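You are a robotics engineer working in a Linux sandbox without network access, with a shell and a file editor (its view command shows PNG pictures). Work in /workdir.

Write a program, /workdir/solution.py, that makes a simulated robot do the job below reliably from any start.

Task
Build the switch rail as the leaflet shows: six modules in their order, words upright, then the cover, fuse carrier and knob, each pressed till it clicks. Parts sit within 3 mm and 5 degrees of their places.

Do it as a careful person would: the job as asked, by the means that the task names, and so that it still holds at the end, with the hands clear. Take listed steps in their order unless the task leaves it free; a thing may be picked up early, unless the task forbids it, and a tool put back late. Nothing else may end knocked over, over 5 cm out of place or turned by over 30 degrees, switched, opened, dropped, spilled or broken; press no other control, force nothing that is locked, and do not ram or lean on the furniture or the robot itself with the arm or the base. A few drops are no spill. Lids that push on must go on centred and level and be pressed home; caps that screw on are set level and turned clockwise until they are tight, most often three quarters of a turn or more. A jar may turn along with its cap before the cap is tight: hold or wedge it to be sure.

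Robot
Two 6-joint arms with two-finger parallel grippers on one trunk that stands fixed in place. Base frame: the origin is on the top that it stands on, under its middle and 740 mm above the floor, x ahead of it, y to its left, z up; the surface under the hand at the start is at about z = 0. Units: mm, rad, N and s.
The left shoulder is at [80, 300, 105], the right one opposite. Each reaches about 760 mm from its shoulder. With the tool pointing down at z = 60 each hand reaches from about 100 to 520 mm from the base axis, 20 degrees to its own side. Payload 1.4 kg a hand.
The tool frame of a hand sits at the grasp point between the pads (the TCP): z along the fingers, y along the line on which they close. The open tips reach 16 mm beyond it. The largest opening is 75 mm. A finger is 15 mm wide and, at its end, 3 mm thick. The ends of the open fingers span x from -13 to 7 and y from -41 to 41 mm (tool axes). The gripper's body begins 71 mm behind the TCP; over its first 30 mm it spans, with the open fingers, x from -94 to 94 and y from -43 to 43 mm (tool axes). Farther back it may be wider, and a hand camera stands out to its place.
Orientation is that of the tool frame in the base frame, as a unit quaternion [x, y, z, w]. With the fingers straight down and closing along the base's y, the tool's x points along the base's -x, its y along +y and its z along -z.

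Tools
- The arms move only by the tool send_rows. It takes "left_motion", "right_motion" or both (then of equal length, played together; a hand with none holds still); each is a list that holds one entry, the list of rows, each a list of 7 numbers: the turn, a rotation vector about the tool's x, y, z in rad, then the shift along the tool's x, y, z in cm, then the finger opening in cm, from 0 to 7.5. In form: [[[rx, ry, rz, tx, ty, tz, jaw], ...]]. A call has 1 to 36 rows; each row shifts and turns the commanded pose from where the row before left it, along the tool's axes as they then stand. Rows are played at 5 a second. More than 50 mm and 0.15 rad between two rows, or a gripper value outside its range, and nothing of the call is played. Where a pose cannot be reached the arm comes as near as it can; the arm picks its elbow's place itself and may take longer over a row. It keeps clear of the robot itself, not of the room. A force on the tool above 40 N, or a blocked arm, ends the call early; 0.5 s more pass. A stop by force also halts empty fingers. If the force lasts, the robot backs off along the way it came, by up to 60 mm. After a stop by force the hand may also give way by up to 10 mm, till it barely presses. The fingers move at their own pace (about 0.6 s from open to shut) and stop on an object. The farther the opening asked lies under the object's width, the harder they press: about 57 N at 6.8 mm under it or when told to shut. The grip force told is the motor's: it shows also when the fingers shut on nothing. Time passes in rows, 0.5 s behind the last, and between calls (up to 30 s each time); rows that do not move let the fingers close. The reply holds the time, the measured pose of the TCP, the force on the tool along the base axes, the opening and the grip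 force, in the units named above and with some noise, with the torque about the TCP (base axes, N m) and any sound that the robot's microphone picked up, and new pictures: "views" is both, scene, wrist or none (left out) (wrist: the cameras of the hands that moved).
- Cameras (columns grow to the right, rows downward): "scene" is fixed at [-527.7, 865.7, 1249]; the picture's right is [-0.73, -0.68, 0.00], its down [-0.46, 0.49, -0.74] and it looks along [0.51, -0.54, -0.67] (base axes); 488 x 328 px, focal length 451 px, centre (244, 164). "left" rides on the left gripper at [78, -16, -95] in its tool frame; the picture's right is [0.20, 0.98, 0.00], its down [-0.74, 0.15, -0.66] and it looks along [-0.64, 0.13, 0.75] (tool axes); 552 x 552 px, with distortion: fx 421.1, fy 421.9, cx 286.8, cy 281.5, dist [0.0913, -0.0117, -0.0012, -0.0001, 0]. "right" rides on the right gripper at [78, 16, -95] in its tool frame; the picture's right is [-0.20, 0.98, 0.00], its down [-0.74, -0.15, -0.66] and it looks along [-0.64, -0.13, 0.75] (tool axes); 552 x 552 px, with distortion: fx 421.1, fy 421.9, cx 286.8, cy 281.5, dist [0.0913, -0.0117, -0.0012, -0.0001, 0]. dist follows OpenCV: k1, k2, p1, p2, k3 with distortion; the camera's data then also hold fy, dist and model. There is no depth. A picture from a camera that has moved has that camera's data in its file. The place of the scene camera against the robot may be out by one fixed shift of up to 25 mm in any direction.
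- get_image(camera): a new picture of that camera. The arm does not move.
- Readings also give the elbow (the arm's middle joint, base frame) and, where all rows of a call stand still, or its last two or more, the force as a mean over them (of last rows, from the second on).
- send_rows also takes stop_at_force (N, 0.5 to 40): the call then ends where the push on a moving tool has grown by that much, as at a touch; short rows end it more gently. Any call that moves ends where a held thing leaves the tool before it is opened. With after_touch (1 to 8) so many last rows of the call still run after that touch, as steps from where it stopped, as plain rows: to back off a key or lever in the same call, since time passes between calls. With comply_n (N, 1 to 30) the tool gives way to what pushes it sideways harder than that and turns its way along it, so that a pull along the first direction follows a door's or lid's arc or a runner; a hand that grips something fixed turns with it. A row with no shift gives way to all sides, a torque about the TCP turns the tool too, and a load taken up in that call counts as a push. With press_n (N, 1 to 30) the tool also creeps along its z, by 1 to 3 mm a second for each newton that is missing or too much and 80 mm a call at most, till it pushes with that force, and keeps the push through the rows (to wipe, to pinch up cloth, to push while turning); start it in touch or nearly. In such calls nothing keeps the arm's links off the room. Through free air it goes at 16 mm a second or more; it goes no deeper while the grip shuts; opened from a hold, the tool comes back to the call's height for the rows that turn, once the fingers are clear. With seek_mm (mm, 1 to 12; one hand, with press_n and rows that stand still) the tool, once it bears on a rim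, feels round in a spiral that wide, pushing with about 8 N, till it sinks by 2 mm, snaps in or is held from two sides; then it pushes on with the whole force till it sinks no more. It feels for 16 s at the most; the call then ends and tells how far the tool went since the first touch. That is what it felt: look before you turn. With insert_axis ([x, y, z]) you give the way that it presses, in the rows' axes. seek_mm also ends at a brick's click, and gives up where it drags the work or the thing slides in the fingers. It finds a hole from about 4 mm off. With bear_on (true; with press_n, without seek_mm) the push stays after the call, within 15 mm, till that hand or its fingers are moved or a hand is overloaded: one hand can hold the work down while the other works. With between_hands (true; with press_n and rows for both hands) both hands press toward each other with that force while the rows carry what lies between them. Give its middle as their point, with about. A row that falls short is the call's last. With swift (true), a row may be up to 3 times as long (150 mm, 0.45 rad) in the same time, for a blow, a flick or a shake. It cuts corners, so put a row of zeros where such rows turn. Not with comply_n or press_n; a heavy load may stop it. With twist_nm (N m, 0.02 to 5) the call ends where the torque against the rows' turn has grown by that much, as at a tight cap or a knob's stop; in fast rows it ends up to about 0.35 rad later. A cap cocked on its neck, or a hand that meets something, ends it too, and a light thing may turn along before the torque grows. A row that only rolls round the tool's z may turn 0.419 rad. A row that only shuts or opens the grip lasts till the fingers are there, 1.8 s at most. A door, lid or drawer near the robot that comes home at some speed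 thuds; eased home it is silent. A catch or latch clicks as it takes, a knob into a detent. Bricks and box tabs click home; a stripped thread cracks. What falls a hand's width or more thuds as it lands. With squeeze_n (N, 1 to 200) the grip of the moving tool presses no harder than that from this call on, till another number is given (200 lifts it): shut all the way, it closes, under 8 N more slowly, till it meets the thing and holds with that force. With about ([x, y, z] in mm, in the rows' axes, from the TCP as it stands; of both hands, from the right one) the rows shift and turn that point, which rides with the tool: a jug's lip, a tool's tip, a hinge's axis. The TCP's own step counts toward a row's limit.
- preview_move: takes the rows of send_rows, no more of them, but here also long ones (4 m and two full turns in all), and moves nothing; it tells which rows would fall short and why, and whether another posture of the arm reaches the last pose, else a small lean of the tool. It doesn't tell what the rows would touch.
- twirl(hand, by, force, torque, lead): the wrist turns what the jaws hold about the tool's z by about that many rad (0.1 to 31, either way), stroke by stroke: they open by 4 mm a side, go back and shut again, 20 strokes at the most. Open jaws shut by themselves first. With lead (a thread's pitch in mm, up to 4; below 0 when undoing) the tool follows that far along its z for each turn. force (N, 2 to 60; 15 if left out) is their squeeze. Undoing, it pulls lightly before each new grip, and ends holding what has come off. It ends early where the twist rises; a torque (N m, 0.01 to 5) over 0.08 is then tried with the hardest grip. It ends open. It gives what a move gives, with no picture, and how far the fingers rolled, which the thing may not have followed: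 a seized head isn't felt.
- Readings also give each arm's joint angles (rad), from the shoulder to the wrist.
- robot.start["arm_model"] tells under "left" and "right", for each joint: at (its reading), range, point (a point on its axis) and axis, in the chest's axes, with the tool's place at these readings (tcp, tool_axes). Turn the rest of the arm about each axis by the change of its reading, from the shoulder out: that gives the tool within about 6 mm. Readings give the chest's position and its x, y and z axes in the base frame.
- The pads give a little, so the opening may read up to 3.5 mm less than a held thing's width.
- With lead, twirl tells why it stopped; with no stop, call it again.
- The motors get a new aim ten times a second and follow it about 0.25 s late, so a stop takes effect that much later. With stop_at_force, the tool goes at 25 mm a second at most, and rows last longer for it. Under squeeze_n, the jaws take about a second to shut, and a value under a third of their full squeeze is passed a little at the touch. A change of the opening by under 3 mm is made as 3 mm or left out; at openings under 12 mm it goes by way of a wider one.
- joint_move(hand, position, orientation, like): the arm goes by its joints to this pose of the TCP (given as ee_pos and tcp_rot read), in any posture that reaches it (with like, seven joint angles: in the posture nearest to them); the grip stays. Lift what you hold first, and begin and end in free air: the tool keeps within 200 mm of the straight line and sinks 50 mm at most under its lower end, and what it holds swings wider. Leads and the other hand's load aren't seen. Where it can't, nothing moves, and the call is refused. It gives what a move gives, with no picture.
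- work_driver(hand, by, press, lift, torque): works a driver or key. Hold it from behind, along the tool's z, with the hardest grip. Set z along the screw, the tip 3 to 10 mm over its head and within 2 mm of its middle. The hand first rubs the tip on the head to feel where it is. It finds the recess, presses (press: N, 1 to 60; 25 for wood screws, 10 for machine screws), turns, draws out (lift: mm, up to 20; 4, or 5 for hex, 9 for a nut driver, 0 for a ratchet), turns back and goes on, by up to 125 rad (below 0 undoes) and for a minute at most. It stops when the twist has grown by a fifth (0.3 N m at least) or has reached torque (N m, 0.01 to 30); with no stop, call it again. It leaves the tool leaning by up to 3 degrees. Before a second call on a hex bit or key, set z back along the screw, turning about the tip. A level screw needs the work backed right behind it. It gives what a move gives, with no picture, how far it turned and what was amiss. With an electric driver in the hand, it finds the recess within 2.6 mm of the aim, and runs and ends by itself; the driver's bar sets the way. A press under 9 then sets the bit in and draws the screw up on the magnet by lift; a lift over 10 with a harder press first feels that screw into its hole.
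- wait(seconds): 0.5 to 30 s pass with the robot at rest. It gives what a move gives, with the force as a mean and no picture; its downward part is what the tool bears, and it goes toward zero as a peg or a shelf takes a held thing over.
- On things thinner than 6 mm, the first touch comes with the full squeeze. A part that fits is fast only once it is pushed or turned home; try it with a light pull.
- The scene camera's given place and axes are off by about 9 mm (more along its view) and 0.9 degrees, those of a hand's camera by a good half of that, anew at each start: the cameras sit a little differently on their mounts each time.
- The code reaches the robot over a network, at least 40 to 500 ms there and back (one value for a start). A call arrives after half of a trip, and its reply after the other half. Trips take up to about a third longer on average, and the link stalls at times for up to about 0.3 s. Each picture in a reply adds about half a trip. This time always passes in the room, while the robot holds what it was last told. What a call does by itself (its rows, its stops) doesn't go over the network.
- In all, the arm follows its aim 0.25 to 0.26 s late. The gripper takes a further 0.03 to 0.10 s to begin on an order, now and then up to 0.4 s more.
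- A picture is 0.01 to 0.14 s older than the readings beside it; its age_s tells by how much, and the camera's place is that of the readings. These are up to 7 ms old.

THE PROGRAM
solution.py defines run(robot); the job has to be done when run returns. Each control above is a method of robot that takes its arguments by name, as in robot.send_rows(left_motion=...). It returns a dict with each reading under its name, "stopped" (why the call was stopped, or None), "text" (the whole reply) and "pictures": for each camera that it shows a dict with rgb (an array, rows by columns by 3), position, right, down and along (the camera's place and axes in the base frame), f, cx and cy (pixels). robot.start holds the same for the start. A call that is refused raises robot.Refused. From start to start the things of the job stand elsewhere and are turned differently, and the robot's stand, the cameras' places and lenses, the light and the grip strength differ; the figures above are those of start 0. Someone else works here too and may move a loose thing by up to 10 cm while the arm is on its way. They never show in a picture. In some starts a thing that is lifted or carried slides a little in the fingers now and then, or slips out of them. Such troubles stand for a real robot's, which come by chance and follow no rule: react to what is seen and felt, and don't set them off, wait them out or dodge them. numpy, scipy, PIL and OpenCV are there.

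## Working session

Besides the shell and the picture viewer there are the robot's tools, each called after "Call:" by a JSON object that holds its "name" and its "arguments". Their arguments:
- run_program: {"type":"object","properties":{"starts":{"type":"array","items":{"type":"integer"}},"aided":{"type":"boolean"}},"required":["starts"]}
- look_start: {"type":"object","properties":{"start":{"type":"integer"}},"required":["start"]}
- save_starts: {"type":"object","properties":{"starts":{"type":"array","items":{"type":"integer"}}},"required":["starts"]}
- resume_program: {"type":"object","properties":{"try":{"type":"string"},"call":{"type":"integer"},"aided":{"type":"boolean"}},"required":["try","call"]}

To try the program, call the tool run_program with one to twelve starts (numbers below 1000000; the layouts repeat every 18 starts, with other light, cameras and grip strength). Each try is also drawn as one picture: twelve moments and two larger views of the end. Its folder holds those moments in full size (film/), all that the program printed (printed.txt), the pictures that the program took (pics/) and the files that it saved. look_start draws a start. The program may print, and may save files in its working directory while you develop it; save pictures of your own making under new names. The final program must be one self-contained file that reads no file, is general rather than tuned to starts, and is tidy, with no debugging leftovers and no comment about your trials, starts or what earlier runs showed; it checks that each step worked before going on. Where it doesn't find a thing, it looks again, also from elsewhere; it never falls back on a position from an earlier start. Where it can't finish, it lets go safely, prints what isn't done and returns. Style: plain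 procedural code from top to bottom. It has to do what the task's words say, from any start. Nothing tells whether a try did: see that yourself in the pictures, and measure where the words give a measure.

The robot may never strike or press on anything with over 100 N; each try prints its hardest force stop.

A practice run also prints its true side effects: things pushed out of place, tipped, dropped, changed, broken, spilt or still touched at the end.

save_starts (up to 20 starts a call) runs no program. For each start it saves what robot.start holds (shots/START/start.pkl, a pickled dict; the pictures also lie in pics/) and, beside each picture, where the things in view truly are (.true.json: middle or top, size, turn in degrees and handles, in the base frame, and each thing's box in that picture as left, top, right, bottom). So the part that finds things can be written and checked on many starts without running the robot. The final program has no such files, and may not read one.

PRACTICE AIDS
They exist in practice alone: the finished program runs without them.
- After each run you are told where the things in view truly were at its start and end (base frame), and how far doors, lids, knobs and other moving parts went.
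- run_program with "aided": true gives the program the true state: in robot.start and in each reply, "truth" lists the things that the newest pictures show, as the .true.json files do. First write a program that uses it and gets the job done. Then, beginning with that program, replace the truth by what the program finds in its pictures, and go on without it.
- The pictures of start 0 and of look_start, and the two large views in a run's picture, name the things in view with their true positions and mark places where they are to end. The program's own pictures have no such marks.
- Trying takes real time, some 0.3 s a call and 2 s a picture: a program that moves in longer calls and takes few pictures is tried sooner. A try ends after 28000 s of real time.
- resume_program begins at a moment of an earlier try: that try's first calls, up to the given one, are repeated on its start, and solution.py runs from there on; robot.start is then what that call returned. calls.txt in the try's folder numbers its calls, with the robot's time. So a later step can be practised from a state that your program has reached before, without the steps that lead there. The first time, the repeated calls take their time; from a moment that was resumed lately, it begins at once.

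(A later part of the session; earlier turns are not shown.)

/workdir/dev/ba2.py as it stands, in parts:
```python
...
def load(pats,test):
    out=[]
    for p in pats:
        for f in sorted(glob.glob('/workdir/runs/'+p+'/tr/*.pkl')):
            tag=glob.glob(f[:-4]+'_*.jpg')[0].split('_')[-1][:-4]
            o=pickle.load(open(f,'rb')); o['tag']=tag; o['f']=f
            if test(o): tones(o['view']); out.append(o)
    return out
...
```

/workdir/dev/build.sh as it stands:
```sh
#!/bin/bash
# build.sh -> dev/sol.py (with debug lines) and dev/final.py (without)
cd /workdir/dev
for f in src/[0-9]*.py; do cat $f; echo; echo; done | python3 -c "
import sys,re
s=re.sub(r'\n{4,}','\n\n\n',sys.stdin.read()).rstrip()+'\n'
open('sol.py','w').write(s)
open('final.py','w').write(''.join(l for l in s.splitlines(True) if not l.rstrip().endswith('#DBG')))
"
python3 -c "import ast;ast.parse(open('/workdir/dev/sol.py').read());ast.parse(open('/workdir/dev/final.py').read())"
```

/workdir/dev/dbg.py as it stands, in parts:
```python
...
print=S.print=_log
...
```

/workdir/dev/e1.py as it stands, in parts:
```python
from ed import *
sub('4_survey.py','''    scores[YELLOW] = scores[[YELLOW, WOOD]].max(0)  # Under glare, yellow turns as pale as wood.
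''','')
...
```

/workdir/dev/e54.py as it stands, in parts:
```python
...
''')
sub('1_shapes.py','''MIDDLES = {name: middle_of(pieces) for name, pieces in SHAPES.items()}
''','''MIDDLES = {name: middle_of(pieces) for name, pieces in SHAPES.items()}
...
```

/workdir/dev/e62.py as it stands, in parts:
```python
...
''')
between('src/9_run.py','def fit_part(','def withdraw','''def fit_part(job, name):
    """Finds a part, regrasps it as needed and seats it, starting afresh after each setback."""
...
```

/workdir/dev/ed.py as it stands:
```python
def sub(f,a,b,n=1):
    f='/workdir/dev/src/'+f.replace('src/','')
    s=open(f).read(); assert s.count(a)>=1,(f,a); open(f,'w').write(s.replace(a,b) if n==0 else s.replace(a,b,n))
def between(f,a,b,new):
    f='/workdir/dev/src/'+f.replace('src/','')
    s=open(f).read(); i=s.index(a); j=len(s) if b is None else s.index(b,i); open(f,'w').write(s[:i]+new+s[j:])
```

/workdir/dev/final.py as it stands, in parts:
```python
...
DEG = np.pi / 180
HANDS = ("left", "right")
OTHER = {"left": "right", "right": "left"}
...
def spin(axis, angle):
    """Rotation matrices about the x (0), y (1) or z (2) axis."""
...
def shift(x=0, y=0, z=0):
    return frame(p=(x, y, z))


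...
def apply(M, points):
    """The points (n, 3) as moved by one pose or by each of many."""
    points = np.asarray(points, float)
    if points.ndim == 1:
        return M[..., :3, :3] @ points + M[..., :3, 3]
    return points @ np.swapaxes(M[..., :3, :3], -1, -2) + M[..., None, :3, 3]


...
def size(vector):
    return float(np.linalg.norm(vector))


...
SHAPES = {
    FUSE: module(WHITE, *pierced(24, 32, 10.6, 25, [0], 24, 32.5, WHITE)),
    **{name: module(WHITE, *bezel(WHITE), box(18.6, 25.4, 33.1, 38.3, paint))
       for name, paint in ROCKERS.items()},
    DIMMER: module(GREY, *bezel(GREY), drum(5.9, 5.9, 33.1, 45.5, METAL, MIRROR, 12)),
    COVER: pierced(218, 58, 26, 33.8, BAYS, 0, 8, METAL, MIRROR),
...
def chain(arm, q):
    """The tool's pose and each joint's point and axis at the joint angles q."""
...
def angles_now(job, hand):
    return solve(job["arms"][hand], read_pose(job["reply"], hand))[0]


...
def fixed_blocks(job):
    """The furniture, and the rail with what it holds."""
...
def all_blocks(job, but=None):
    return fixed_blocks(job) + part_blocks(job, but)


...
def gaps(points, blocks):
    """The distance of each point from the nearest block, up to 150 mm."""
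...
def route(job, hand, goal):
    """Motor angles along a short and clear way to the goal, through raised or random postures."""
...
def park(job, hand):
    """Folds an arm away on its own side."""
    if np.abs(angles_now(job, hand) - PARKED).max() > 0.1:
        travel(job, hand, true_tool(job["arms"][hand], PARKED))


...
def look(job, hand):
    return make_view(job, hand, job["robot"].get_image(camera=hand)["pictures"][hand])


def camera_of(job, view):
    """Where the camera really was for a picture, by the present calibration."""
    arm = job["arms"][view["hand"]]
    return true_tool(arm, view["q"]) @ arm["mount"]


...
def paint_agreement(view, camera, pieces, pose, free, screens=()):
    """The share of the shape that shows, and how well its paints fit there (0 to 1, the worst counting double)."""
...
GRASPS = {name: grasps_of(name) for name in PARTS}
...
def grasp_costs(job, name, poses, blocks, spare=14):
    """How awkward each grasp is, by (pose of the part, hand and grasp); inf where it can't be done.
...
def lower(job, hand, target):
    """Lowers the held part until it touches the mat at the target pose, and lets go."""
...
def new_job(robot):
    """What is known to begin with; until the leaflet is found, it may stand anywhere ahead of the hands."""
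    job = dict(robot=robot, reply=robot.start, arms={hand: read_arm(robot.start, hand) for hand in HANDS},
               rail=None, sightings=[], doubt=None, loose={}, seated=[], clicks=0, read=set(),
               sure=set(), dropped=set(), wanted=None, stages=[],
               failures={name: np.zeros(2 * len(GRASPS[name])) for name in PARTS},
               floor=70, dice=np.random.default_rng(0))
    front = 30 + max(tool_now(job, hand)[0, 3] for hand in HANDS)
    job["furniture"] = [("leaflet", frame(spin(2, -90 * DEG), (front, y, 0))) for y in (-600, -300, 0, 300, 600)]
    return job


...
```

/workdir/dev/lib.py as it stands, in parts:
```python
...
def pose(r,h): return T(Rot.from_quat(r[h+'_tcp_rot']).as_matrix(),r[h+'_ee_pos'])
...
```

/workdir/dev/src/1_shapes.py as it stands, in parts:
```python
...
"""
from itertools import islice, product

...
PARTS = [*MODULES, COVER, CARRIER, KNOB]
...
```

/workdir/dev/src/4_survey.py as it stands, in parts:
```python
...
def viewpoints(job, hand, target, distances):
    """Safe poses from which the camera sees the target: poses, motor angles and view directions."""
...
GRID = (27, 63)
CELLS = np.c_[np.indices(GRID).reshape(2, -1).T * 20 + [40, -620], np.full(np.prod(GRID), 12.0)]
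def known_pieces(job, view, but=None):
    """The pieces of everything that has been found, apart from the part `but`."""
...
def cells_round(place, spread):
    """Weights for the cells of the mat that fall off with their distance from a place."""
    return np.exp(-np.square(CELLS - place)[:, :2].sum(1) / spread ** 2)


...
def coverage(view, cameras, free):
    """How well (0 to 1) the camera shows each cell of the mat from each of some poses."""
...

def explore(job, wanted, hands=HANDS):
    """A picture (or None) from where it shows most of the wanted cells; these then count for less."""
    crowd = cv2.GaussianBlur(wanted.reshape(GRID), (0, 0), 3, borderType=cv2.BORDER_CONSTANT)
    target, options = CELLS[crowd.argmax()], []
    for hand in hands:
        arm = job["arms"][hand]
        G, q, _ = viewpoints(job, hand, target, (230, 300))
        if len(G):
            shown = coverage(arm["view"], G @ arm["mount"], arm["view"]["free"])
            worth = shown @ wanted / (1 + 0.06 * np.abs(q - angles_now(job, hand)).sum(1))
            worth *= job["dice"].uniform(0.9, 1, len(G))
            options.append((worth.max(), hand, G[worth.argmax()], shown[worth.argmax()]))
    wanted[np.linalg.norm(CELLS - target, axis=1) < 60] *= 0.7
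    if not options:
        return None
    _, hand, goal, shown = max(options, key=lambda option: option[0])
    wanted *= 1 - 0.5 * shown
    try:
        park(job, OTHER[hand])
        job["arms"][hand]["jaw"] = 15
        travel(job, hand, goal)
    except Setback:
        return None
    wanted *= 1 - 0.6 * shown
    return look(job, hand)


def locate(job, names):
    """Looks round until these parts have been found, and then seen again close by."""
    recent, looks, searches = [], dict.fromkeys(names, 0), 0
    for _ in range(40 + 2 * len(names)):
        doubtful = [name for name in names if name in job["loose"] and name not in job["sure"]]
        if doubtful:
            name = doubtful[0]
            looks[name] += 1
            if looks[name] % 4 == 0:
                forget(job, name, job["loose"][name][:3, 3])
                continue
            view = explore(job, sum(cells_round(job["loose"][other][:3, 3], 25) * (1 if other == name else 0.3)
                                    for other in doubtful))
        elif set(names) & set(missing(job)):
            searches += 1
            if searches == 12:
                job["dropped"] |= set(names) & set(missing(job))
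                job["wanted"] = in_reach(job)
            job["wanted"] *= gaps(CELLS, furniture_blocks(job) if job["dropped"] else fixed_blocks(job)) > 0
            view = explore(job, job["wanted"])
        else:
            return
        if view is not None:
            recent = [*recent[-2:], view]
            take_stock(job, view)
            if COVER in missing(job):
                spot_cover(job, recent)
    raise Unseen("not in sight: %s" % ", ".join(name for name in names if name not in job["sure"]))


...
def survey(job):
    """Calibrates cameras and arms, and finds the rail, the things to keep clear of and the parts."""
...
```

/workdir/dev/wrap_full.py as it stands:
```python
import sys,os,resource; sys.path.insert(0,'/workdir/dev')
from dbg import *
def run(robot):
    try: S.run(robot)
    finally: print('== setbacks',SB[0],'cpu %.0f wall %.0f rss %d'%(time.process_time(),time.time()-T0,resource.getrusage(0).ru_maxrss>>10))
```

```bash
cd /workdir/dev; python3 - <<'E'
from ed import *
between('4_survey.py','def explore(job, wanted, hands=HANDS):','def locate(job, names):','''def best_viewpoint(job, hand, wanted, aim):
    """The worth, hand, pose and coverage of the best view towards the aim; places just tried are worth less."""
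    arm = job["arms"][hand]
    G, q, _ = viewpoints(job, hand, aim, (230, 300))
    if not len(G):
        return 0, hand, None, None
    cameras = G @ arm["mount"]
    shown = coverage(arm["view"], cameras, arm["view"]["free"])
    worth = shown @ wanted / (1 + 0.06 * np.abs(q - angles_now(job, hand)).sum(1))
    worth *= job["dice"].uniform(0.9, 1, len(G))
    for eye in job["eyes"][-3:]:
        worth[np.linalg.norm(cameras[:, :3, 3] - eye, axis=1) < 60] *= 0.3
    return worth.max(), hand, G[worth.argmax()], shown[worth.argmax()]


def explore(job, wanted, hands=HANDS):
    """A picture (or None) from where it shows most of the wanted cells; these then count for less.

    A place that no camera can face squarely, as by an arm's foot, is seen by aiming beside it.
    """
    crowd = cv2.GaussianBlur(wanted.reshape(GRID), (0, 0), 3, borderType=cv2.BORDER_CONSTANT)
    target = CELLS[crowd.argmax()]
    near = np.linalg.norm(CELLS - target, axis=1) < 60
    options = [best_viewpoint(job, hand, wanted, target) for hand in hands]
    if max(option[0] for option in options) < 0.35 * wanted[near].sum():
        beside = target + spin(2, np.arange(6) * 60 * DEG) @ [90, 0, 0]
        options += [best_viewpoint(job, hand, wanted, aim) for hand in hands for aim in beside]
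    wanted[near] *= 0.7
    worth, hand, goal, shown = max(options, key=lambda option: option[0])
    if worth <= 0:
        return None
    wanted *= 1 - 0.5 * shown
    job["eyes"].append(apply(goal, job["arms"][hand]["mount"][:3, 3]))
    try:
        park(job, OTHER[hand])
        job["arms"][hand]["jaw"] = 15
        travel(job, hand, goal)
    except Setback:
        return None
    wanted *= 1 - 0.6 * shown
    return look(job, hand)


''')
sub('9_run.py','wanted=None, stages=[],','wanted=None, eyes=[], stages=[],')
E
./build.sh; grep -n -A3 "return look(job, hand)" final.py; sed -n 55,75p src/9_run.py; cat ed.py
cat > t81.py <<'E'
# geometry-only test: how many explore calls until a confirming view of a part at (x,y)
import pickle,numpy as np,sol as S,time,sys,copy
np.set_printoptions(precision=2,suppress=True,linewidth=200)
base=pickle.load(open('../runs/%s/survey.pkl'%sys.argv[1],'rb')); base['eyes']=[]
def place(job,hand,q):
    G=S.chain(job['arms'][hand],q)[0]
    job['reply']=dict(job['reply'],**{hand+'_ee_pos':G[:3,3],hand+'_tcp_rot':S.Rotation.from_matrix(G[:3,:3]).as_quat(),hand+'_grip_width':15})
def travel(job,hand,goal): place(job,hand,S.route(job,hand,goal)[-1])
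S.travel=travel
S.look=lambda job,hand: dict(job['arms'][hand]['view'],q=S.angles_now(job,hand))
name=S.CARRIER; t=time.time(); n=0
ys=range(int(sys.argv[2]),int(sys.argv[3]),40)
print('    ',' '.join('%4d'%y for y in ys))
for x in range(20,540,40):
    row=[]
    for y in ys:
        job=dict(base,loose={name:S.shift(x,y)},eyes=[],dice=np.random.default_rng(1))
        if S.gaps(np.array([[x,y,5.]]),S.fixed_blocks(job))[0]<15: row.append('   #'); continue
        for h in S.HANDS: place(job,h,S.PARKED)
        r='X'
        for k in range(1,4):
            v=S.explore(job,S.cells_round(np.array([x,y,0.]),25)); n+=1
            if v is None: continue
            cam=S.camera_of(job,v); pose=job['loose'][name]
            if S.size(pose[:3,3]-cam[:3,3])<=330 and S.paint_agreement(v,cam,S.SHAPES[name],pose,v['free'],S.known_pieces(job,v,name))[0]>.8: r=str(k); break
        if r!='1':
            job['failures']={n_:np.zeros(2*len(S.GRASPS[n_])) for n_ in S.PARTS}
            if not np.isfinite(S.grasp_costs(job,name,job['loose'][name][None],S.all_blocks(job,name),7)).any(): r=r.lower()+'-'
        row.append('%4s'%r)
    print('%4d'%x,' '.join(row),flush=True)
print('s/explore',(time.time()-t)/n)
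E
(timeout 550 python3 t81.py 054_start134 -560 0 > /tmp/a.txt 2>&1 &  timeout 550 python3 t81.py 054_start134 0 560 > /tmp/b.txt 2>&1; wait); cat /tmp/a.txt /tmp/b.txt
```

```text
1430:    return look(job, hand)
1431-
1432-
1433-def locate(job, names):


def run(robot):
    """Fits the parts in the leaflet's order and tells how far it got."""
    job = new_job(robot)
    try:
        survey(job)
        locate(job, PARTS)
        checkpoint(job, "survey")  #DBG
        for name in PARTS:
            fit_part(job, name)
            checkpoint(job, "c%d" % PARTS.index(name))  #DBG
    except (Setback, robot.Refused) as why:
        print("Giving up: %s." % why)
    withdraw(job)
    left = [name for name in PARTS if name not in job["seated"]]
    print("Not fitted: %s." % ", ".join(left) if left else "All nine parts are fitted.")
def sub(f,a,b,n=1):
    f='/workdir/dev/src/'+f.replace('src/','')
    s=open(f).read(); assert s.count(a)>=1,(f,a); open(f,'w').write(s.replace(a,b) if n==0 else s.replace(a,b,n))
def between(f,a,b,new):
    f='/workdir/dev/src/'+f.replace('src/','')
    s=open(f).read(); i=s.index(a); j=len(s) if b is None else s.index(b,i); open(f,'w').write(s[:i]+new+s[j:])
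     -560 -520 -480 -440 -400 -360 -320 -280 -240 -200 -160 -120  -80  -40
  20    1    1    1    1    #    #    #    #    #    #    1    1    1    #
  60    1    1    1    1    #    #    #    #    #    #    1    1    1    1
 100    1    1    1    1    #    #    #    #    #    #    1    1    1    1
 140    1    1    1    1    1    1    1    1    1    1    1    1    1    1
 180    1    1    1    1    1    1    1    1    1    1    1    1    1    1
 220    1    1    1    1    1    1    1    1    1    1    1    1    1    1
 260    1    1    1    1    2    1    1    1    1    1    #    #    #    #
 300    1    1    1    1    1    1    1    1    1    1    #    #    #    #
 340    #    #    #    1    1    1    1    1    1    1    #    #    #    #
 380    #    #    #    1    1    1    1    1    1    1    1    1    1    1
 420    #    #    #    1    1    1    1    1    1    1    1    1    1    1
 460    #    #    #    1    1    1    1    1    1    1    1    1    1    1
 500    #    #    #    1    1    1    1    1    1    1    1    1    1    1
s/explore 0.15585988803501546
        0   40   80  120  160  200  240  280  320  360  400  440  480  520
  20    #    #    1    1    2    #    #    #    #    #    #    1    1    1
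  60    #    1    1    1    1    #    #    #    #    #    #    1    1    1
 100    1    1    1    1    1    #    #    #    #    #    #    1    1    1
 140    1    1    1    1    2    1    1    1    1    1    1    1    1    1
 180    1    1    1    1    1    1    1    1    1    2    1    1    2    1
 220    1    1    1    1    1    1    1    1    1    1    1    1    1    1
 260    #    #    #    1    1    1    1    1    1    1    1    1    1    1
 300    #    #    #    1    1    1    1    1    1    1    1    1    1    1
 340    #    #    #    1    1    1    1    1    1    1    #    #    #    #
 380    1    1    1    1    1    1    1    1    1    1    #    #    #    #
 420    1    1    1    1    1    1    1    1    1    1    #    #    #    #
 460    1    1    1    1    1    1    1    1    1    1    #    #    #    #
 500    1    1    1    1    1    1    1    1    1    1    #    #    #    #
s/explore 0.17299540779169867
```

```bash
cd /workdir/dev; python3 - <<'E'
from ed import *
sub('9_run.py','''        locate(job, PARTS)
''','''        with suppress(Unseen):  # A part that does not show now is looked for again when its turn comes.
            locate(job, PARTS)
''')
sub('1_shapes.py','from itertools import','from contextlib import suppress\nfrom itertools import')
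E
./build.sh; sed -i 's/job.setdefault(.read.,set());/job.setdefault("eyes",[]); &/' dbg.py; grep -c eyes dbg.py
for r in 050_start118 050_start122; do (timeout 280 python3 t81.py $r -560 0 > /tmp/a.txt 2>&1 &  timeout 280 python3 t81.py $r 0 560 > /tmp/b.txt 2>&1; wait); paste /tmp/a.txt /tmp/b.txt; done
```

```text
1
     -560 -520 -480 -440 -400 -360 -320 -280 -240 -200 -160 -120  -80  -40	        0   40   80  120  160  200  240  280  320  360  400  440  480  520
  20    1    1    1    1    #    #    #    #    #    #    1    1    1    #	  20    #    #    1    1    1    #    #    #    #    #    #    1    1    1
  60    1    1    1    1    #    #    #    #    #    #    1    1    1    1	  60    #    1    1    1    1    #    #    #    #    #    #    1    1    1
 100    1    1    1    1    #    #    #    #    #    #    1    1    1    1	 100    1    1    1    1    1    #    #    #    #    #    #    1    1    1
 140    1    1    1    1    1    1    1    1    1    1    1    1    1    1	 140    1    1    1    1    1    1    1    1    1    1    1    1    1    1
 180    1    1    1    1    1    2    1    1    1    1    1    1    1    1	 180    1    1    1    1    1    1    1    1    1    1    1    1    1    1
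 220    1    1    1    1    1    1    1    1    #    #    #    #    #    #	 220    #    #    1    1    1    1    1    1    1    1    1    1    1    1
 260    1    1    1    1    1    1    1    1    #    #    #    #    #    #	 260    #    #    1    1    1    1    1    1    1    1    1    1    1    1
 300    #    #    1    1    1    1    1    1    #    #    #    #    #    #	 300    #    #    1    1    1    1    1    1    1    #    #    #    #    1
 340    #    #    1    1    1    1    1    1    1    1    1    1    1    1	 340    1    1    1    1    1    1    1    1    1    #    #    #    #    1
 380    #    #    1    1    1    1    1    1    1    1    1    1    1    1	 380    1    1    1    1    1    1    1    1    1    #    #    #    #    1
 420    #    #    1    1    1    1    1    1    1    1    1    1    1    1	 420    1    1    1    1    1    1    1    1    1    #    #    #    #    1
 460    #    #    1    1    1    #    #    #    #    #    #    #    #    #	 460    #    #    1    1    1    1    1    1    1    #    #    #    #    3
 500    #    #    1    1    1    X    #    #    #    #    #    #    #    #	 500    #   x-    1    1    1    1    1    1    1    #    #    #    #    1
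s/explore 0.16645729641954438	s/explore 0.15913072860602176
     -560 -520 -480 -440 -400 -360 -320 -280 -240 -200 -160 -120  -80  -40	        0   40   80  120  160  200  240  280  320  360  400  440  480  520
  20    1    1    1    1    #    #    #    #    #    #    2    1    1    #	  20    #    #    1    1    1    #    #    #    #    #    #    1    1    1
  60    1    1    1    1    #    #    #    #    #    #    1    1    1    1	  60    #    1    1    1    2    #    #    #    #    #    #    1    1    1
 100    1    1    1    1    #    #    #    #    #    #    1    1    1    1	 100    1    1    1    1    1    #    #    #    #    #    #    1    1    1
 140    1    1    1    1    1    1    1    1    1    1    1    1    1    1	 140    1    1    1    1    1    1    1    1    1    1    1    1    1    1
 180    1    1    1    1    1    1    1    1    2    1    1    1    1    1	 180    1    1    1    1    1    1    1    1    1    1    1    1    1    1
 220    1    1    1    1    1    1    1    1    1    1    1    1    1    1	 220    1    1    1    1    1    1    1    1    1    1    1    1    1    1
 260    1    1    1    1    1    1    1    1    1    1    1    1    #    #	 260    #    #    #    #    #    #    1    1    1    1    1    1    1    1
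 300    1    1    1    1    1    1    1    1    1    1    1    1    #    #	 300    #    #    #    #    #    #    1    1    1    1    1    1    1    1
 340    1    #    #    #    #    1    1    1    1    1    1    1    #    #	 340    #    #    #    #    #    #    1    1    1    1    1    1    1    #
 380    1    #    #    #    #    1    1    1    1    1    1    1    1    1	 380    1    1    1    1    1    1    1    1    1    1    1    1    1    #
 420    1    #    #    #    #    1    1    1    1    1    1    1    1    1	 420    1    1    1    1    1    1    1    1    1    1    1    1    1    #
 460    1    #    #    #    #    1    1    1    1    1    1    1    1    1	 460    1    1    1    1    1    1    1    1    1    1    1    1    1    #
 500    1    #    #    #    #    1    1    1    1    1    1    1    1    1	 500    1    1    1    1    1    1    1    1    1    1    1    1    1    #
s/explore 0.16660338340045736	s/explore 0.15553582486488837
```

```bash
cd /workdir; cp dev/wrap_full.py solution.py; cd dev; python3 -c "import dbg; print('ok')"
```

```text
ok
```

Call:
{"name": "run_program", "arguments": {"starts": [134,152]}}

```text
start 134: the program ran to its end; ended at 1233 s after 584 calls; force stops 0; side effects: none; picture: runs/055_start134/film.png
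truly, at the start (base frame, mm): white fuse module middle [464.0, -266.0, 17.0], turned 96.0 degrees; red oven module middle [192.0, -40.0, 14.0], turned 158.0 degrees; blue fridge module middle [137.0, 196.0, 14.0], turned 60.0 degrees; green washer module middle [390.0, -216.0, 14.0], turned 140.0 degrees; yellow hood module middle [419.0, 198.0, 14.0], turned 156.0 degrees; grey dimmer module middle [478.0, 35.0, 14.0], turned 133.0 degrees; switch rail cover middle [371.0, -17.0, 4.0], turned 91.0 degrees; dimmer knob middle [239.0, 77.0, 9.0], turned -51.0 degrees; rail housing carton middle [515.0, 460.0, 30.0], turned -92.0 degrees; rail module carton middle [515.0, -540.0, 30.0], turned -88.0 degrees; switch rail leaflet middle [624.0, -40.0, 133.0], turned -90.0 degrees
truly, at the end (base frame, mm): white fuse module middle [300.0, 38.0, 37.0], turned 90.0 degrees; red oven module middle [300.0, 7.0, 40.0], turned -90.0 degrees; blue fridge module middle [300.0, -25.0, 40.0], turned -90.0 degrees; green washer module middle [300.0, -56.0, 40.0], turned -90.0 degrees; yellow hood module middle [300.0, -87.0, 40.0], turned -90.0 degrees; grey dimmer module middle [300.0, -117.0, 43.0], turned 90.0 degrees; switch rail cover middle [300.0, -40.0, 48.0], turned 90.0 degrees; black fuse carrier middle [300.0, 38.0, 55.0], turned -90.0 degrees; dimmer knob middle [300.0, -117.0, 62.0], turned 64.0 degrees; rail housing carton middle [515.0, 460.0, 30.0], turned -92.0 degrees; rail module carton middle [515.0, -540.0, 30.0], turned -88.0 degrees
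All nine parts are fitted.
== setbacks 2 cpu 189 wall 958 rss 284

start 152: the program ran to its end; ended at 1494 s after 668 calls; force stops 0; side effects: none; picture: runs/055_start152/film.png
truly, at the start (base frame, mm): white fuse module middle [464.0, -266.0, 17.0], turned 96.0 degrees; red oven module middle [192.0, -40.0, 14.0], turned 158.0 degrees; blue fridge module middle [137.0, 196.0, 14.0], turned 60.0 degrees; green washer module middle [390.0, -216.0, 14.0], turned 140.0 degrees; yellow hood module middle [419.0, 198.0, 14.0], turned 156.0 degrees; grey dimmer module middle [478.0, 35.0, 14.0], turned 133.0 degrees; switch rail cover middle [371.0, -17.0, 4.0], turned 91.0 degrees; dimmer knob middle [239.0, 77.0, 9.0], turned -51.0 degrees; rail housing carton middle [515.0, 460.0, 30.0], turned -92.0 degrees; rail module carton middle [515.0, -540.0, 30.0], turned -88.0 degrees; switch rail leaflet middle [624.0, -40.0, 133.0], turned -90.0 degrees
truly, at the end (base frame, mm): white fuse module middle [300.0, 38.0, 37.0], turned -90.0 degrees; red oven module middle [300.0, 6.0, 40.0], turned -90.0 degrees; blue fridge module middle [300.0, -25.0, 40.0], turned -90.0 degrees; green washer module middle [300.0, -56.0, 40.0], turned -90.0 degrees; yellow hood module middle [300.0, -87.0, 40.0], turned -90.0 degrees; grey dimmer module middle [300.0, -117.0, 43.0], turned -90.0 degrees; switch rail cover middle [300.0, -40.0, 48.0], turned 90.0 degrees; black fuse carrier middle [300.0, 38.0, 55.0], turned -90.0 degrees; dimmer knob middle [300.0, -117.0, 62.0], turned 79.0 degrees; rail housing carton middle [515.0, 460.0, 30.0], turned -92.0 degrees; rail module carton middle [515.0, -540.0, 30.0], turned -88.0 degrees
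All nine parts are fitted.
== setbacks 3 cpu 213 wall 1153 rss 287
```

Call:
{"name": "run_program", "arguments": {"starts": [136,137,138,139,140,141,142,143,144,145]}}

```text
start 136: the program ran to its end; ended at 1029 s after 502 calls; force stops 0; side effects: none; picture: runs/056_start136/film.png
truly, at the start (base frame, mm): white fuse module middle [234.0, -344.0, 17.0], turned 11.0 degrees; red oven module middle [152.0, -441.0, 14.0], turned -121.0 degrees; blue fridge module middle [448.0, 141.0, 14.0], turned 169.0 degrees; green washer module middle [287.0, -261.0, 14.0], turned 180.0 degrees; yellow hood module middle [288.0, 254.0, 14.0], turned -7.0 degrees; grey dimmer module middle [132.0, 164.0, 14.0], turned 68.0 degrees; switch rail cover middle [358.0, -27.0, 4.0], turned -78.0 degrees; black fuse carrier middle [195.0, -57.0, 10.0], turned -39.0 degrees; dimmer knob middle [153.0, 44.0, 9.0], turned 120.0 degrees; rail housing carton middle [465.0, 410.0, 30.0], turned -92.0 degrees; switch rail leaflet middle [553.0, -157.0, 133.0], turned -87.0 degrees; rail module carton middle [465.0, -590.0, 30.0], turned -88.0 degrees
truly, at the end (base frame, mm): grey dimmer module middle [250.0, -168.0, 43.0], turned -89.0 degrees; switch rail cover middle [250.0, -90.0, 48.0], turned -90.0 degrees; black fuse carrier middle [250.0, -13.0, 55.0], turned 90.0 degrees; rail housing carton middle [465.0, 410.0, 30.0], turned -92.0 degrees; rail module carton middle [465.0, -590.0, 30.0], turned -88.0 degrees
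All nine parts are fitted.
== setbacks 0 cpu 189 wall 1437 rss 285

start 137: the program ran to its end; ended at 1145 s after 496 calls; force stops 0; side effects: none; picture: runs/056_start137/film.png
truly, at the start (base frame, mm): white fuse module middle [179.0, -32.0, 17.0], turned 89.0 degrees; red oven module middle [358.0, -196.0, 14.0], turned -41.0 degrees; blue fridge module middle [110.0, 54.0, 14.0], turned 147.0 degrees; green washer module middle [108.0, -156.0, 14.0], turned -30.0 degrees; yellow hood module middle [250.0, 217.0, 14.0], turned 20.0 degrees; grey dimmer module middle [401.0, 213.0, 14.0], turned -162.0 degrees; switch rail cover middle [357.0, 41.0, 4.0], turned -97.0 degrees; black fuse carrier middle [192.0, -105.0, 10.0], turned 144.0 degrees; dimmer knob middle [248.0, 292.0, 9.0], turned -31.0 degrees; rail module carton middle [465.0, -490.0, 30.0], turned -88.0 degrees; rail housing carton middle [465.0, 510.0, 30.0], turned -92.0 degrees; switch rail leaflet middle [574.0, 10.0, 133.0], turned -90.0 degrees
truly, at the end (base frame, mm): white fuse module middle [250.0, 88.0, 37.0], turned 90.0 degrees; red oven module middle [250.0, 56.0, 40.0], turned -90.0 degrees; blue fridge module middle [250.0, 26.0, 40.0], turned -90.0 degrees; green washer module middle [250.0, -6.0, 40.0], turned -90.0 degrees; yellow hood module middle [250.0, -36.0, 40.0], turned -90.0 degrees; grey dimmer module middle [250.0, -67.0, 43.0], turned 90.0 degrees; switch rail cover middle [250.0, 10.0, 48.0], turned -90.0 degrees; black fuse carrier middle [250.0, 88.0, 55.0], turned 90.0 degrees; dimmer knob middle [250.0, -67.0, 62.0], turned 163.0 degrees; rail module carton middle [465.0, -490.0, 30.0], turned -88.0 degrees; rail housing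 carton middle [465.0, 510.0, 30.0], turned -92.0 degrees
All nine parts are fitted.
== setbacks 0 cpu 188 wall 1529 rss 288

start 138: the program ran to its end; ended at 1109 s after 503 calls; force stops 0; side effects: none; picture: runs/056_start138/film.png
truly, at the start (base frame, mm): white fuse module middle [352.0, -262.0, 17.0], turned -13.0 degrees; red oven module middle [184.0, -153.0, 14.0], turned -15.0 degrees; blue fridge module middle [155.0, 33.0, 14.0], turned -2.0 degrees; green washer module middle [236.0, -392.0, 14.0], turned -135.0 degrees; yellow hood module middle [306.0, 230.0, 14.0], turned -107.0 degrees; grey dimmer module middle [228.0, 120.0, 14.0], turned 108.0 degrees; switch rail cover middle [382.0, -104.0, 4.0], turned 116.0 degrees; black fuse carrier middle [373.0, -362.0, 10.0], turned 8.0 degrees; dimmer knob middle [319.0, 88.0, 9.0], turned 46.0 degrees; rail housing carton middle [465.0, 410.0, 30.0], turned -92.0 degrees; switch rail leaflet middle [574.0, -97.0, 133.0], turned -90.0 degrees; rail module carton middle [465.0, -590.0, 30.0], turned -88.0 degrees
truly, at the end (base frame, mm): white fuse module middle [250.0, -12.0, 37.0], turned 90.0 degrees; red oven module middle [250.0, -43.0, 40.0], turned -90.0 degrees; grey dimmer module middle [250.0, -167.0, 43.0], turned -90.0 degrees; switch rail cover middle [250.0, -90.0, 48.0], turned -90.0 degrees; black fuse carrier middle [250.0, -12.0, 55.0], turned 90.0 degrees; dimmer knob middle [250.0, -167.0, 62.0], turned 161.0 degrees; rail housing carton middle [465.0, 410.0, 30.0], turned -92.0 degrees; rail module carton middle [465.0, -590.0, 30.0], turned -88.0 degrees
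All nine parts are fitted.
== setbacks 0 cpu 201 wall 1520 rss 283

start 139: the program ran to its end; ended at 1063 s after 489 calls; force stops 0; side effects: none; picture: runs/056_start139/film.png
truly, at the start (base frame, mm): white fuse module middle [482.0, -104.0, 17.0], turned 19.0 degrees; red oven module middle [410.0, -270.0, 14.0], turned -96.0 degrees; blue fridge module middle [190.0, -220.0, 14.0], turned 143.0 degrees; green washer module middle [203.0, -318.0, 14.0], turned -161.0 degrees; yellow hood module middle [226.0, -115.0, 14.0], turned 95.0 degrees; grey dimmer module middle [411.0, 89.0, 14.0], turned -3.0 degrees; switch rail cover middle [402.0, -79.0, 4.0], turned -92.0 degrees; black fuse carrier middle [407.0, -351.0, 10.0], turned 174.0 degrees; dimmer knob middle [247.0, 24.0, 9.0], turned -98.0 degrees; rail housing carton middle [515.0, 360.0, 30.0], turned -92.0 degrees; switch rail leaflet middle [618.0, -89.0, 133.0], turned -90.0 degrees; rail module carton middle [515.0, -640.0, 30.0], turned -88.0 degrees
truly, at the end (base frame, mm): white fuse module middle [300.0, -63.0, 37.0], turned 90.0 degrees; red oven module middle [300.0, -94.0, 40.0], turned -90.0 degrees; blue fridge module middle [300.0, -125.0, 40.0], turned -90.0 degrees; green washer module middle [300.0, -156.0, 40.0], turned -90.0 degrees; yellow hood module middle [300.0, -187.0, 40.0], turned -90.0 degrees; grey dimmer module middle [300.0, -217.0, 43.0], turned -90.0 degrees; switch rail cover middle [300.0, -140.0, 48.0], turned -90.0 degrees; black fuse carrier middle [300.0, -63.0, 55.0], turned -90.0 degrees; dimmer knob middle [300.0, -217.0, 62.0], turned 42.0 degrees; rail housing carton middle [515.0, 360.0, 30.0], turned -92.0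 degrees; rail module carton middle [515.0, -640.0, 30.0], turned -88.0 degrees
All nine parts are fitted.
== setbacks 0 cpu 202 wall 1501 rss 284

start 140: the program ran to its end; ended at 1142 s after 517 calls; force stops 1, the hardest at 53 N; side effects: none; picture: runs/056_start140/film.png
truly, at the start (base frame, mm): white fuse module middle [274.0, -280.0, 17.0], turned 72.0 degrees; red oven module middle [223.0, -171.0, 14.0], turned -21.0 degrees; blue fridge module middle [115.0, 82.0, 14.0], turned -129.0 degrees; green washer module middle [318.0, -124.0, 14.0], turned 118.0 degrees; yellow hood module middle [372.0, 360.0, 14.0], turned -87.0 degrees; grey dimmer module middle [287.0, 262.0, 14.0], turned 10.0 degrees; switch rail cover middle [397.0, 129.0, 4.0], turned -90.0 degrees; black fuse carrier middle [107.0, -165.0, 10.0], turned -6.0 degrees; dimmer knob middle [481.0, 285.0, 9.0], turned -68.0 degrees; rail module carton middle [515.0, -440.0, 30.0], turned -88.0 degrees; rail housing carton middle [515.0, 560.0, 30.0], turned -92.0 degrees; switch rail leaflet middle [624.0, 60.0, 133.0], turned -90.0 degrees
truly, at the end (base frame, mm): red oven module middle [300.0, 106.0, 40.0], turned -90.0 degrees; blue fridge module middle [300.0, 75.0, 40.0], turned -91.0 degrees; green washer module middle [300.0, 45.0, 40.0], turned -90.0 degrees; yellow hood module middle [300.0, 14.0, 40.0], turned -90.0 degrees; grey dimmer module middle [300.0, -17.0, 43.0], turned 90.0 degrees; switch rail cover middle [300.0, 60.0, 48.0], turned -90.0 degrees; black fuse carrier middle [300.0, 137.0, 55.0], turned -90.0 degrees; dimmer knob middle [300.0, -17.0, 62.0], turned -107.0 degrees; rail module carton middle [515.0, -440.0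, 30.0], turned -88.0 degrees; rail housing carton middle [515.0, 560.0, 30.0], turned -92.0 degrees
All nine parts are fitted.
== setbacks 0 cpu 232 wall 1601 rss 286

start 141: the program ran to its end; ended at 1548 s after 742 calls; force stops 0; side effects: none; picture: runs/056_start141/film.png
truly, at the start (base frame, mm): white fuse module middle [468.0, -205.0, 17.0], turned -151.0 degrees; red oven module middle [402.0, -228.0, 14.0], turned -87.0 degrees; blue fridge module middle [392.0, 181.0, 14.0], turned -175.0 degrees; green washer module middle [191.0, -180.0, 14.0], turned -3.0 degrees; yellow hood module middle [328.0, 255.0, 14.0], turned 70.0 degrees; switch rail cover middle [383.0, -59.0, 4.0], turned -90.0 degrees; black fuse carrier middle [217.0, -63.0, 10.0], turned -14.0 degrees; dimmer knob middle [470.0, -28.0, 9.0], turned -133.0 degrees; rail housing carton middle [515.0, 460.0, 30.0], turned -92.0 degrees; rail module carton middle [515.0, -540.0, 30.0], turned -88.0 degrees; switch rail leaflet middle [624.0, -40.0, 133.0], turned -90.0 degrees
truly, at the end (base frame, mm): white fuse module middle [300.0, 38.0, 37.0], turned -91.0 degrees; red oven module middle [300.0, 7.0, 40.0], turned -90.0 degrees; blue fridge module middle [300.0, -25.0, 40.0], turned -90.0 degrees; green washer module middle [300.0, -56.0, 40.0], turned -90.0 degrees; yellow hood module middle [300.0, -87.0, 40.0], turned -90.0 degrees; grey dimmer module middle [300.0, -117.0, 43.0], turned -90.0 degrees; switch rail cover middle [300.0, -40.0, 48.0], turned -90.0 degrees; black fuse carrier middle [300.0, 38.0, 55.0], turned -90.0 degrees; dimmer knob middle [300.0, -117.0, 62.0], turned -118.0 degrees; rail housing carton middle [515.0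, 460.0, 30.0], turned -92.0 degrees; rail module carton middle [515.0, -540.0, 30.0], turned -88.0 degrees
All nine parts are fitted.
== setbacks 4 cpu 260 wall 1882 rss 286

start 142: the program ran to its end; ended at 1191 s after 535 calls; force stops 0; side effects: none; picture: runs/056_start142/film.png
truly, at the start (base frame, mm): white fuse module middle [446.0, -270.0, 17.0], turned 105.0 degrees; red oven module middle [322.0, -267.0, 14.0], turned 30.0 degrees; blue fridge module middle [476.0, -113.0, 14.0], turned -15.0 degrees; green washer module middle [230.0, -69.0, 14.0], turned 159.0 degrees; yellow hood module middle [191.0, 3.0, 14.0], turned -134.0 degrees; grey dimmer module middle [349.0, 150.0, 14.0], turned -103.0 degrees; switch rail cover middle [389.0, -36.0, 4.0], turned -84.0 degrees; black fuse carrier middle [328.0, -206.0, 10.0], turned 48.0 degrees; dimmer knob middle [136.0, 190.0, 9.0], turned -140.0 degrees; rail housing carton middle [515.0, 460.0, 30.0], turned -92.0 degrees; rail module carton middle [515.0, -540.0, 30.0], turned -88.0 degrees; switch rail leaflet middle [616.0, -3.0, 133.0], turned -91.0 degrees
truly, at the end (base frame, mm): white fuse module middle [300.0, 37.0, 37.0], turned 90.0 degrees; red oven module middle [300.0, 7.0, 40.0], turned -90.0 degrees; blue fridge module middle [300.0, -24.0, 40.0], turned -90.0 degrees; green washer module middle [300.0, -56.0, 40.0], turned -90.0 degrees; yellow hood module middle [300.0, -86.0, 40.0], turned -90.0 degrees; grey dimmer module middle [300.0, -117.0, 43.0], turned 90.0 degrees; switch rail cover middle [300.0, -40.0, 48.0], turned -90.0 degrees; black fuse carrier middle [300.0, 37.0, 55.0], turned 90.0 degrees; dimmer knob middle [300.0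, -117.0, 62.0], turned 99.0 degrees; rail module carton middle [515.0, -540.0, 30.0], turned -88.0 degrees; rail housing carton middle [515.0, 460.0, 30.0], turned -92.0 degrees
All nine parts are fitted.
== setbacks 2 cpu 328 wall 1685 rss 308

start 143: the program ran to its end; ended at 1132 s after 513 calls; force stops 0; side effects: none; picture: runs/056_start143/film.png
truly, at the start (base frame, mm): white fuse module middle [409.0, -251.0, 17.0], turned -135.0 degrees; red oven module middle [201.0, 100.0, 14.0], turned 135.0 degrees; blue fridge module middle [378.0, 176.0, 14.0], turned -3.0 degrees; green washer module middle [304.0, -243.0, 14.0], turned 6.0 degrees; yellow hood module middle [366.0, 81.0, 14.0], turned 153.0 degrees; grey dimmer module middle [288.0, 200.0, 14.0], turned 137.0 degrees; switch rail cover middle [435.0, -87.0, 4.0], turned -105.0 degrees; black fuse carrier middle [229.0, -66.0, 10.0], turned -7.0 degrees; dimmer knob middle [108.0, 99.0, 9.0], turned 6.0 degrees; rail housing carton middle [515.0, 460.0, 30.0], turned -92.0 degrees; rail module carton middle [515.0, -540.0, 30.0], turned -88.0 degrees; switch rail leaflet middle [613.0, -15.0, 133.0], turned -91.0 degrees
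truly, at the end (base frame, mm): white fuse module middle [300.0, 37.0, 37.0], turned -90.0 degrees; red oven module middle [300.0, 7.0, 40.0], turned -90.0 degrees; blue fridge module middle [300.0, -24.0, 40.0], turned -90.0 degrees; green washer module middle [300.0, -56.0, 40.0], turned -90.0 degrees; yellow hood module middle [300.0, -87.0, 40.0], turned -90.0 degrees; grey dimmer module middle [300.0, -117.0, 43.0], turned -90.0 degrees; switch rail cover middle [300.0, -40.0, 48.0], turned -90.0 degrees; black fuse carrier middle [301.0, 37.0, 55.0], turned 90.0 degrees; dimmer knob middle [300.0, -117.0, 62.0], turned -85.0 degrees; rail housing carton middle [515.0, 460.0, 30.0], turned -92.0 degrees; rail module carton middle [515.0, -540.0, 30.0], turned -88.0 degrees
All nine parts are fitted.
== setbacks 2 cpu 217 wall 1554 rss 286

start 144: the program ran to its end; ended at 1077 s after 510 calls; force stops 0; side effects: none; picture: runs/056_start144/film.png
truly, at the start (base frame, mm): white fuse module middle [456.0, -266.0, 17.0], turned 50.0 degrees; red oven module middle [450.0, -163.0, 14.0], turned 17.0 degrees; blue fridge module middle [260.0, 226.0, 14.0], turned 5.0 degrees; green washer module middle [211.0, -106.0, 14.0], turned -11.0 degrees; yellow hood module middle [244.0, 155.0, 14.0], turned -127.0 degrees; grey dimmer module middle [376.0, 211.0, 14.0], turned 47.0 degrees; switch rail cover middle [379.0, 11.0, 4.0], turned -92.0 degrees; black fuse carrier middle [465.0, -365.0, 10.0], turned 142.0 degrees; dimmer knob middle [204.0, -45.0, 9.0], turned 8.0 degrees; rail housing carton middle [515.0, 360.0, 30.0], turned -92.0 degrees; switch rail leaflet middle [613.0, -86.0, 133.0], turned -88.0 degrees; rail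 module carton middle [515.0, -640.0, 30.0], turned -88.0 degrees
truly, at the end (base frame, mm): red oven module middle [300.0, -94.0, 40.0], turned -90.0 degrees; blue fridge module middle [300.0, -124.0, 40.0], turned -90.0 degrees; green washer module middle [300.0, -156.0, 40.0], turned -90.0 degrees; yellow hood module middle [300.0, -187.0, 40.0], turned -90.0 degrees; switch rail cover middle [300.0, -140.0, 48.0], turned 90.0 degrees; black fuse carrier middle [301.0, -63.0, 55.0], turned -90.0 degrees; dimmer knob middle [300.0, -218.0, 62.0], turned 82.0 degrees; rail housing carton middle [515.0, 360.0, 30.0], turned -92.0 degrees; rail module carton middle [515.0, -640.0, 30.0], turned -88.0 degrees
All nine parts are fitted.
== setbacks 3 cpu 219 wall 1521 rss 282

start 145: the program ran to its end; ended at 1199 s after 512 calls; force stops 0; side effects: none; picture: runs/056_start145/film.png
truly, at the start (base frame, mm): white fuse module middle [200.0, -219.0, 17.0], turned -67.0 degrees; red oven module middle [339.0, -268.0, 14.0], turned 97.0 degrees; blue fridge module middle [378.0, 190.0, 14.0], turned -49.0 degrees; green washer module middle [271.0, -337.0, 14.0], turned -115.0 degrees; yellow hood module middle [319.0, 55.0, 14.0], turned -169.0 degrees; grey dimmer module middle [187.0, 20.0, 14.0], turned -99.0 degrees; switch rail cover middle [343.0, -113.0, 4.0], turned -86.0 degrees; black fuse carrier middle [159.0, -64.0, 10.0], turned 84.0 degrees; dimmer knob middle [240.0, 182.0, 9.0], turned -106.0 degrees; rail module carton middle [465.0, -490.0, 30.0], turned -88.0 degrees; switch rail leaflet middle [551.0, -121.0, 133.0], turned -97.0 degrees; rail housing carton middle [465.0, 510.0, 30.0], turned -92.0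 degrees
truly, at the end (base frame, mm): white fuse module middle [250.0, 88.0, 37.0], turned 90.0 degrees; red oven module middle [250.0, 57.0, 40.0], turned -90.0 degrees; blue fridge module middle [250.0, 26.0, 40.0], turned -90.0 degrees; green washer module middle [250.0, -6.0, 40.0], turned -90.0 degrees; yellow hood module middle [250.0, -37.0, 40.0], turned -90.0 degrees; grey dimmer module middle [250.0, -68.0, 43.0], turned -90.0 degrees; switch rail cover middle [250.0, 10.0, 48.0], turned -90.0 degrees; black fuse carrier middle [250.0, 88.0, 55.0], turned 90.0 degrees; dimmer knob middle [250.0, -68.0, 62.0], turned 64.0 degrees; rail module carton middle [465.0, -490.0, 30.0], turned -88.0 degrees; rail housing carton middle [465.0, 510.0, 30.0], turned -92.0 degrees
All nine parts are fitted.
== setbacks 2 cpu 202 wall 1552 rss 288
```

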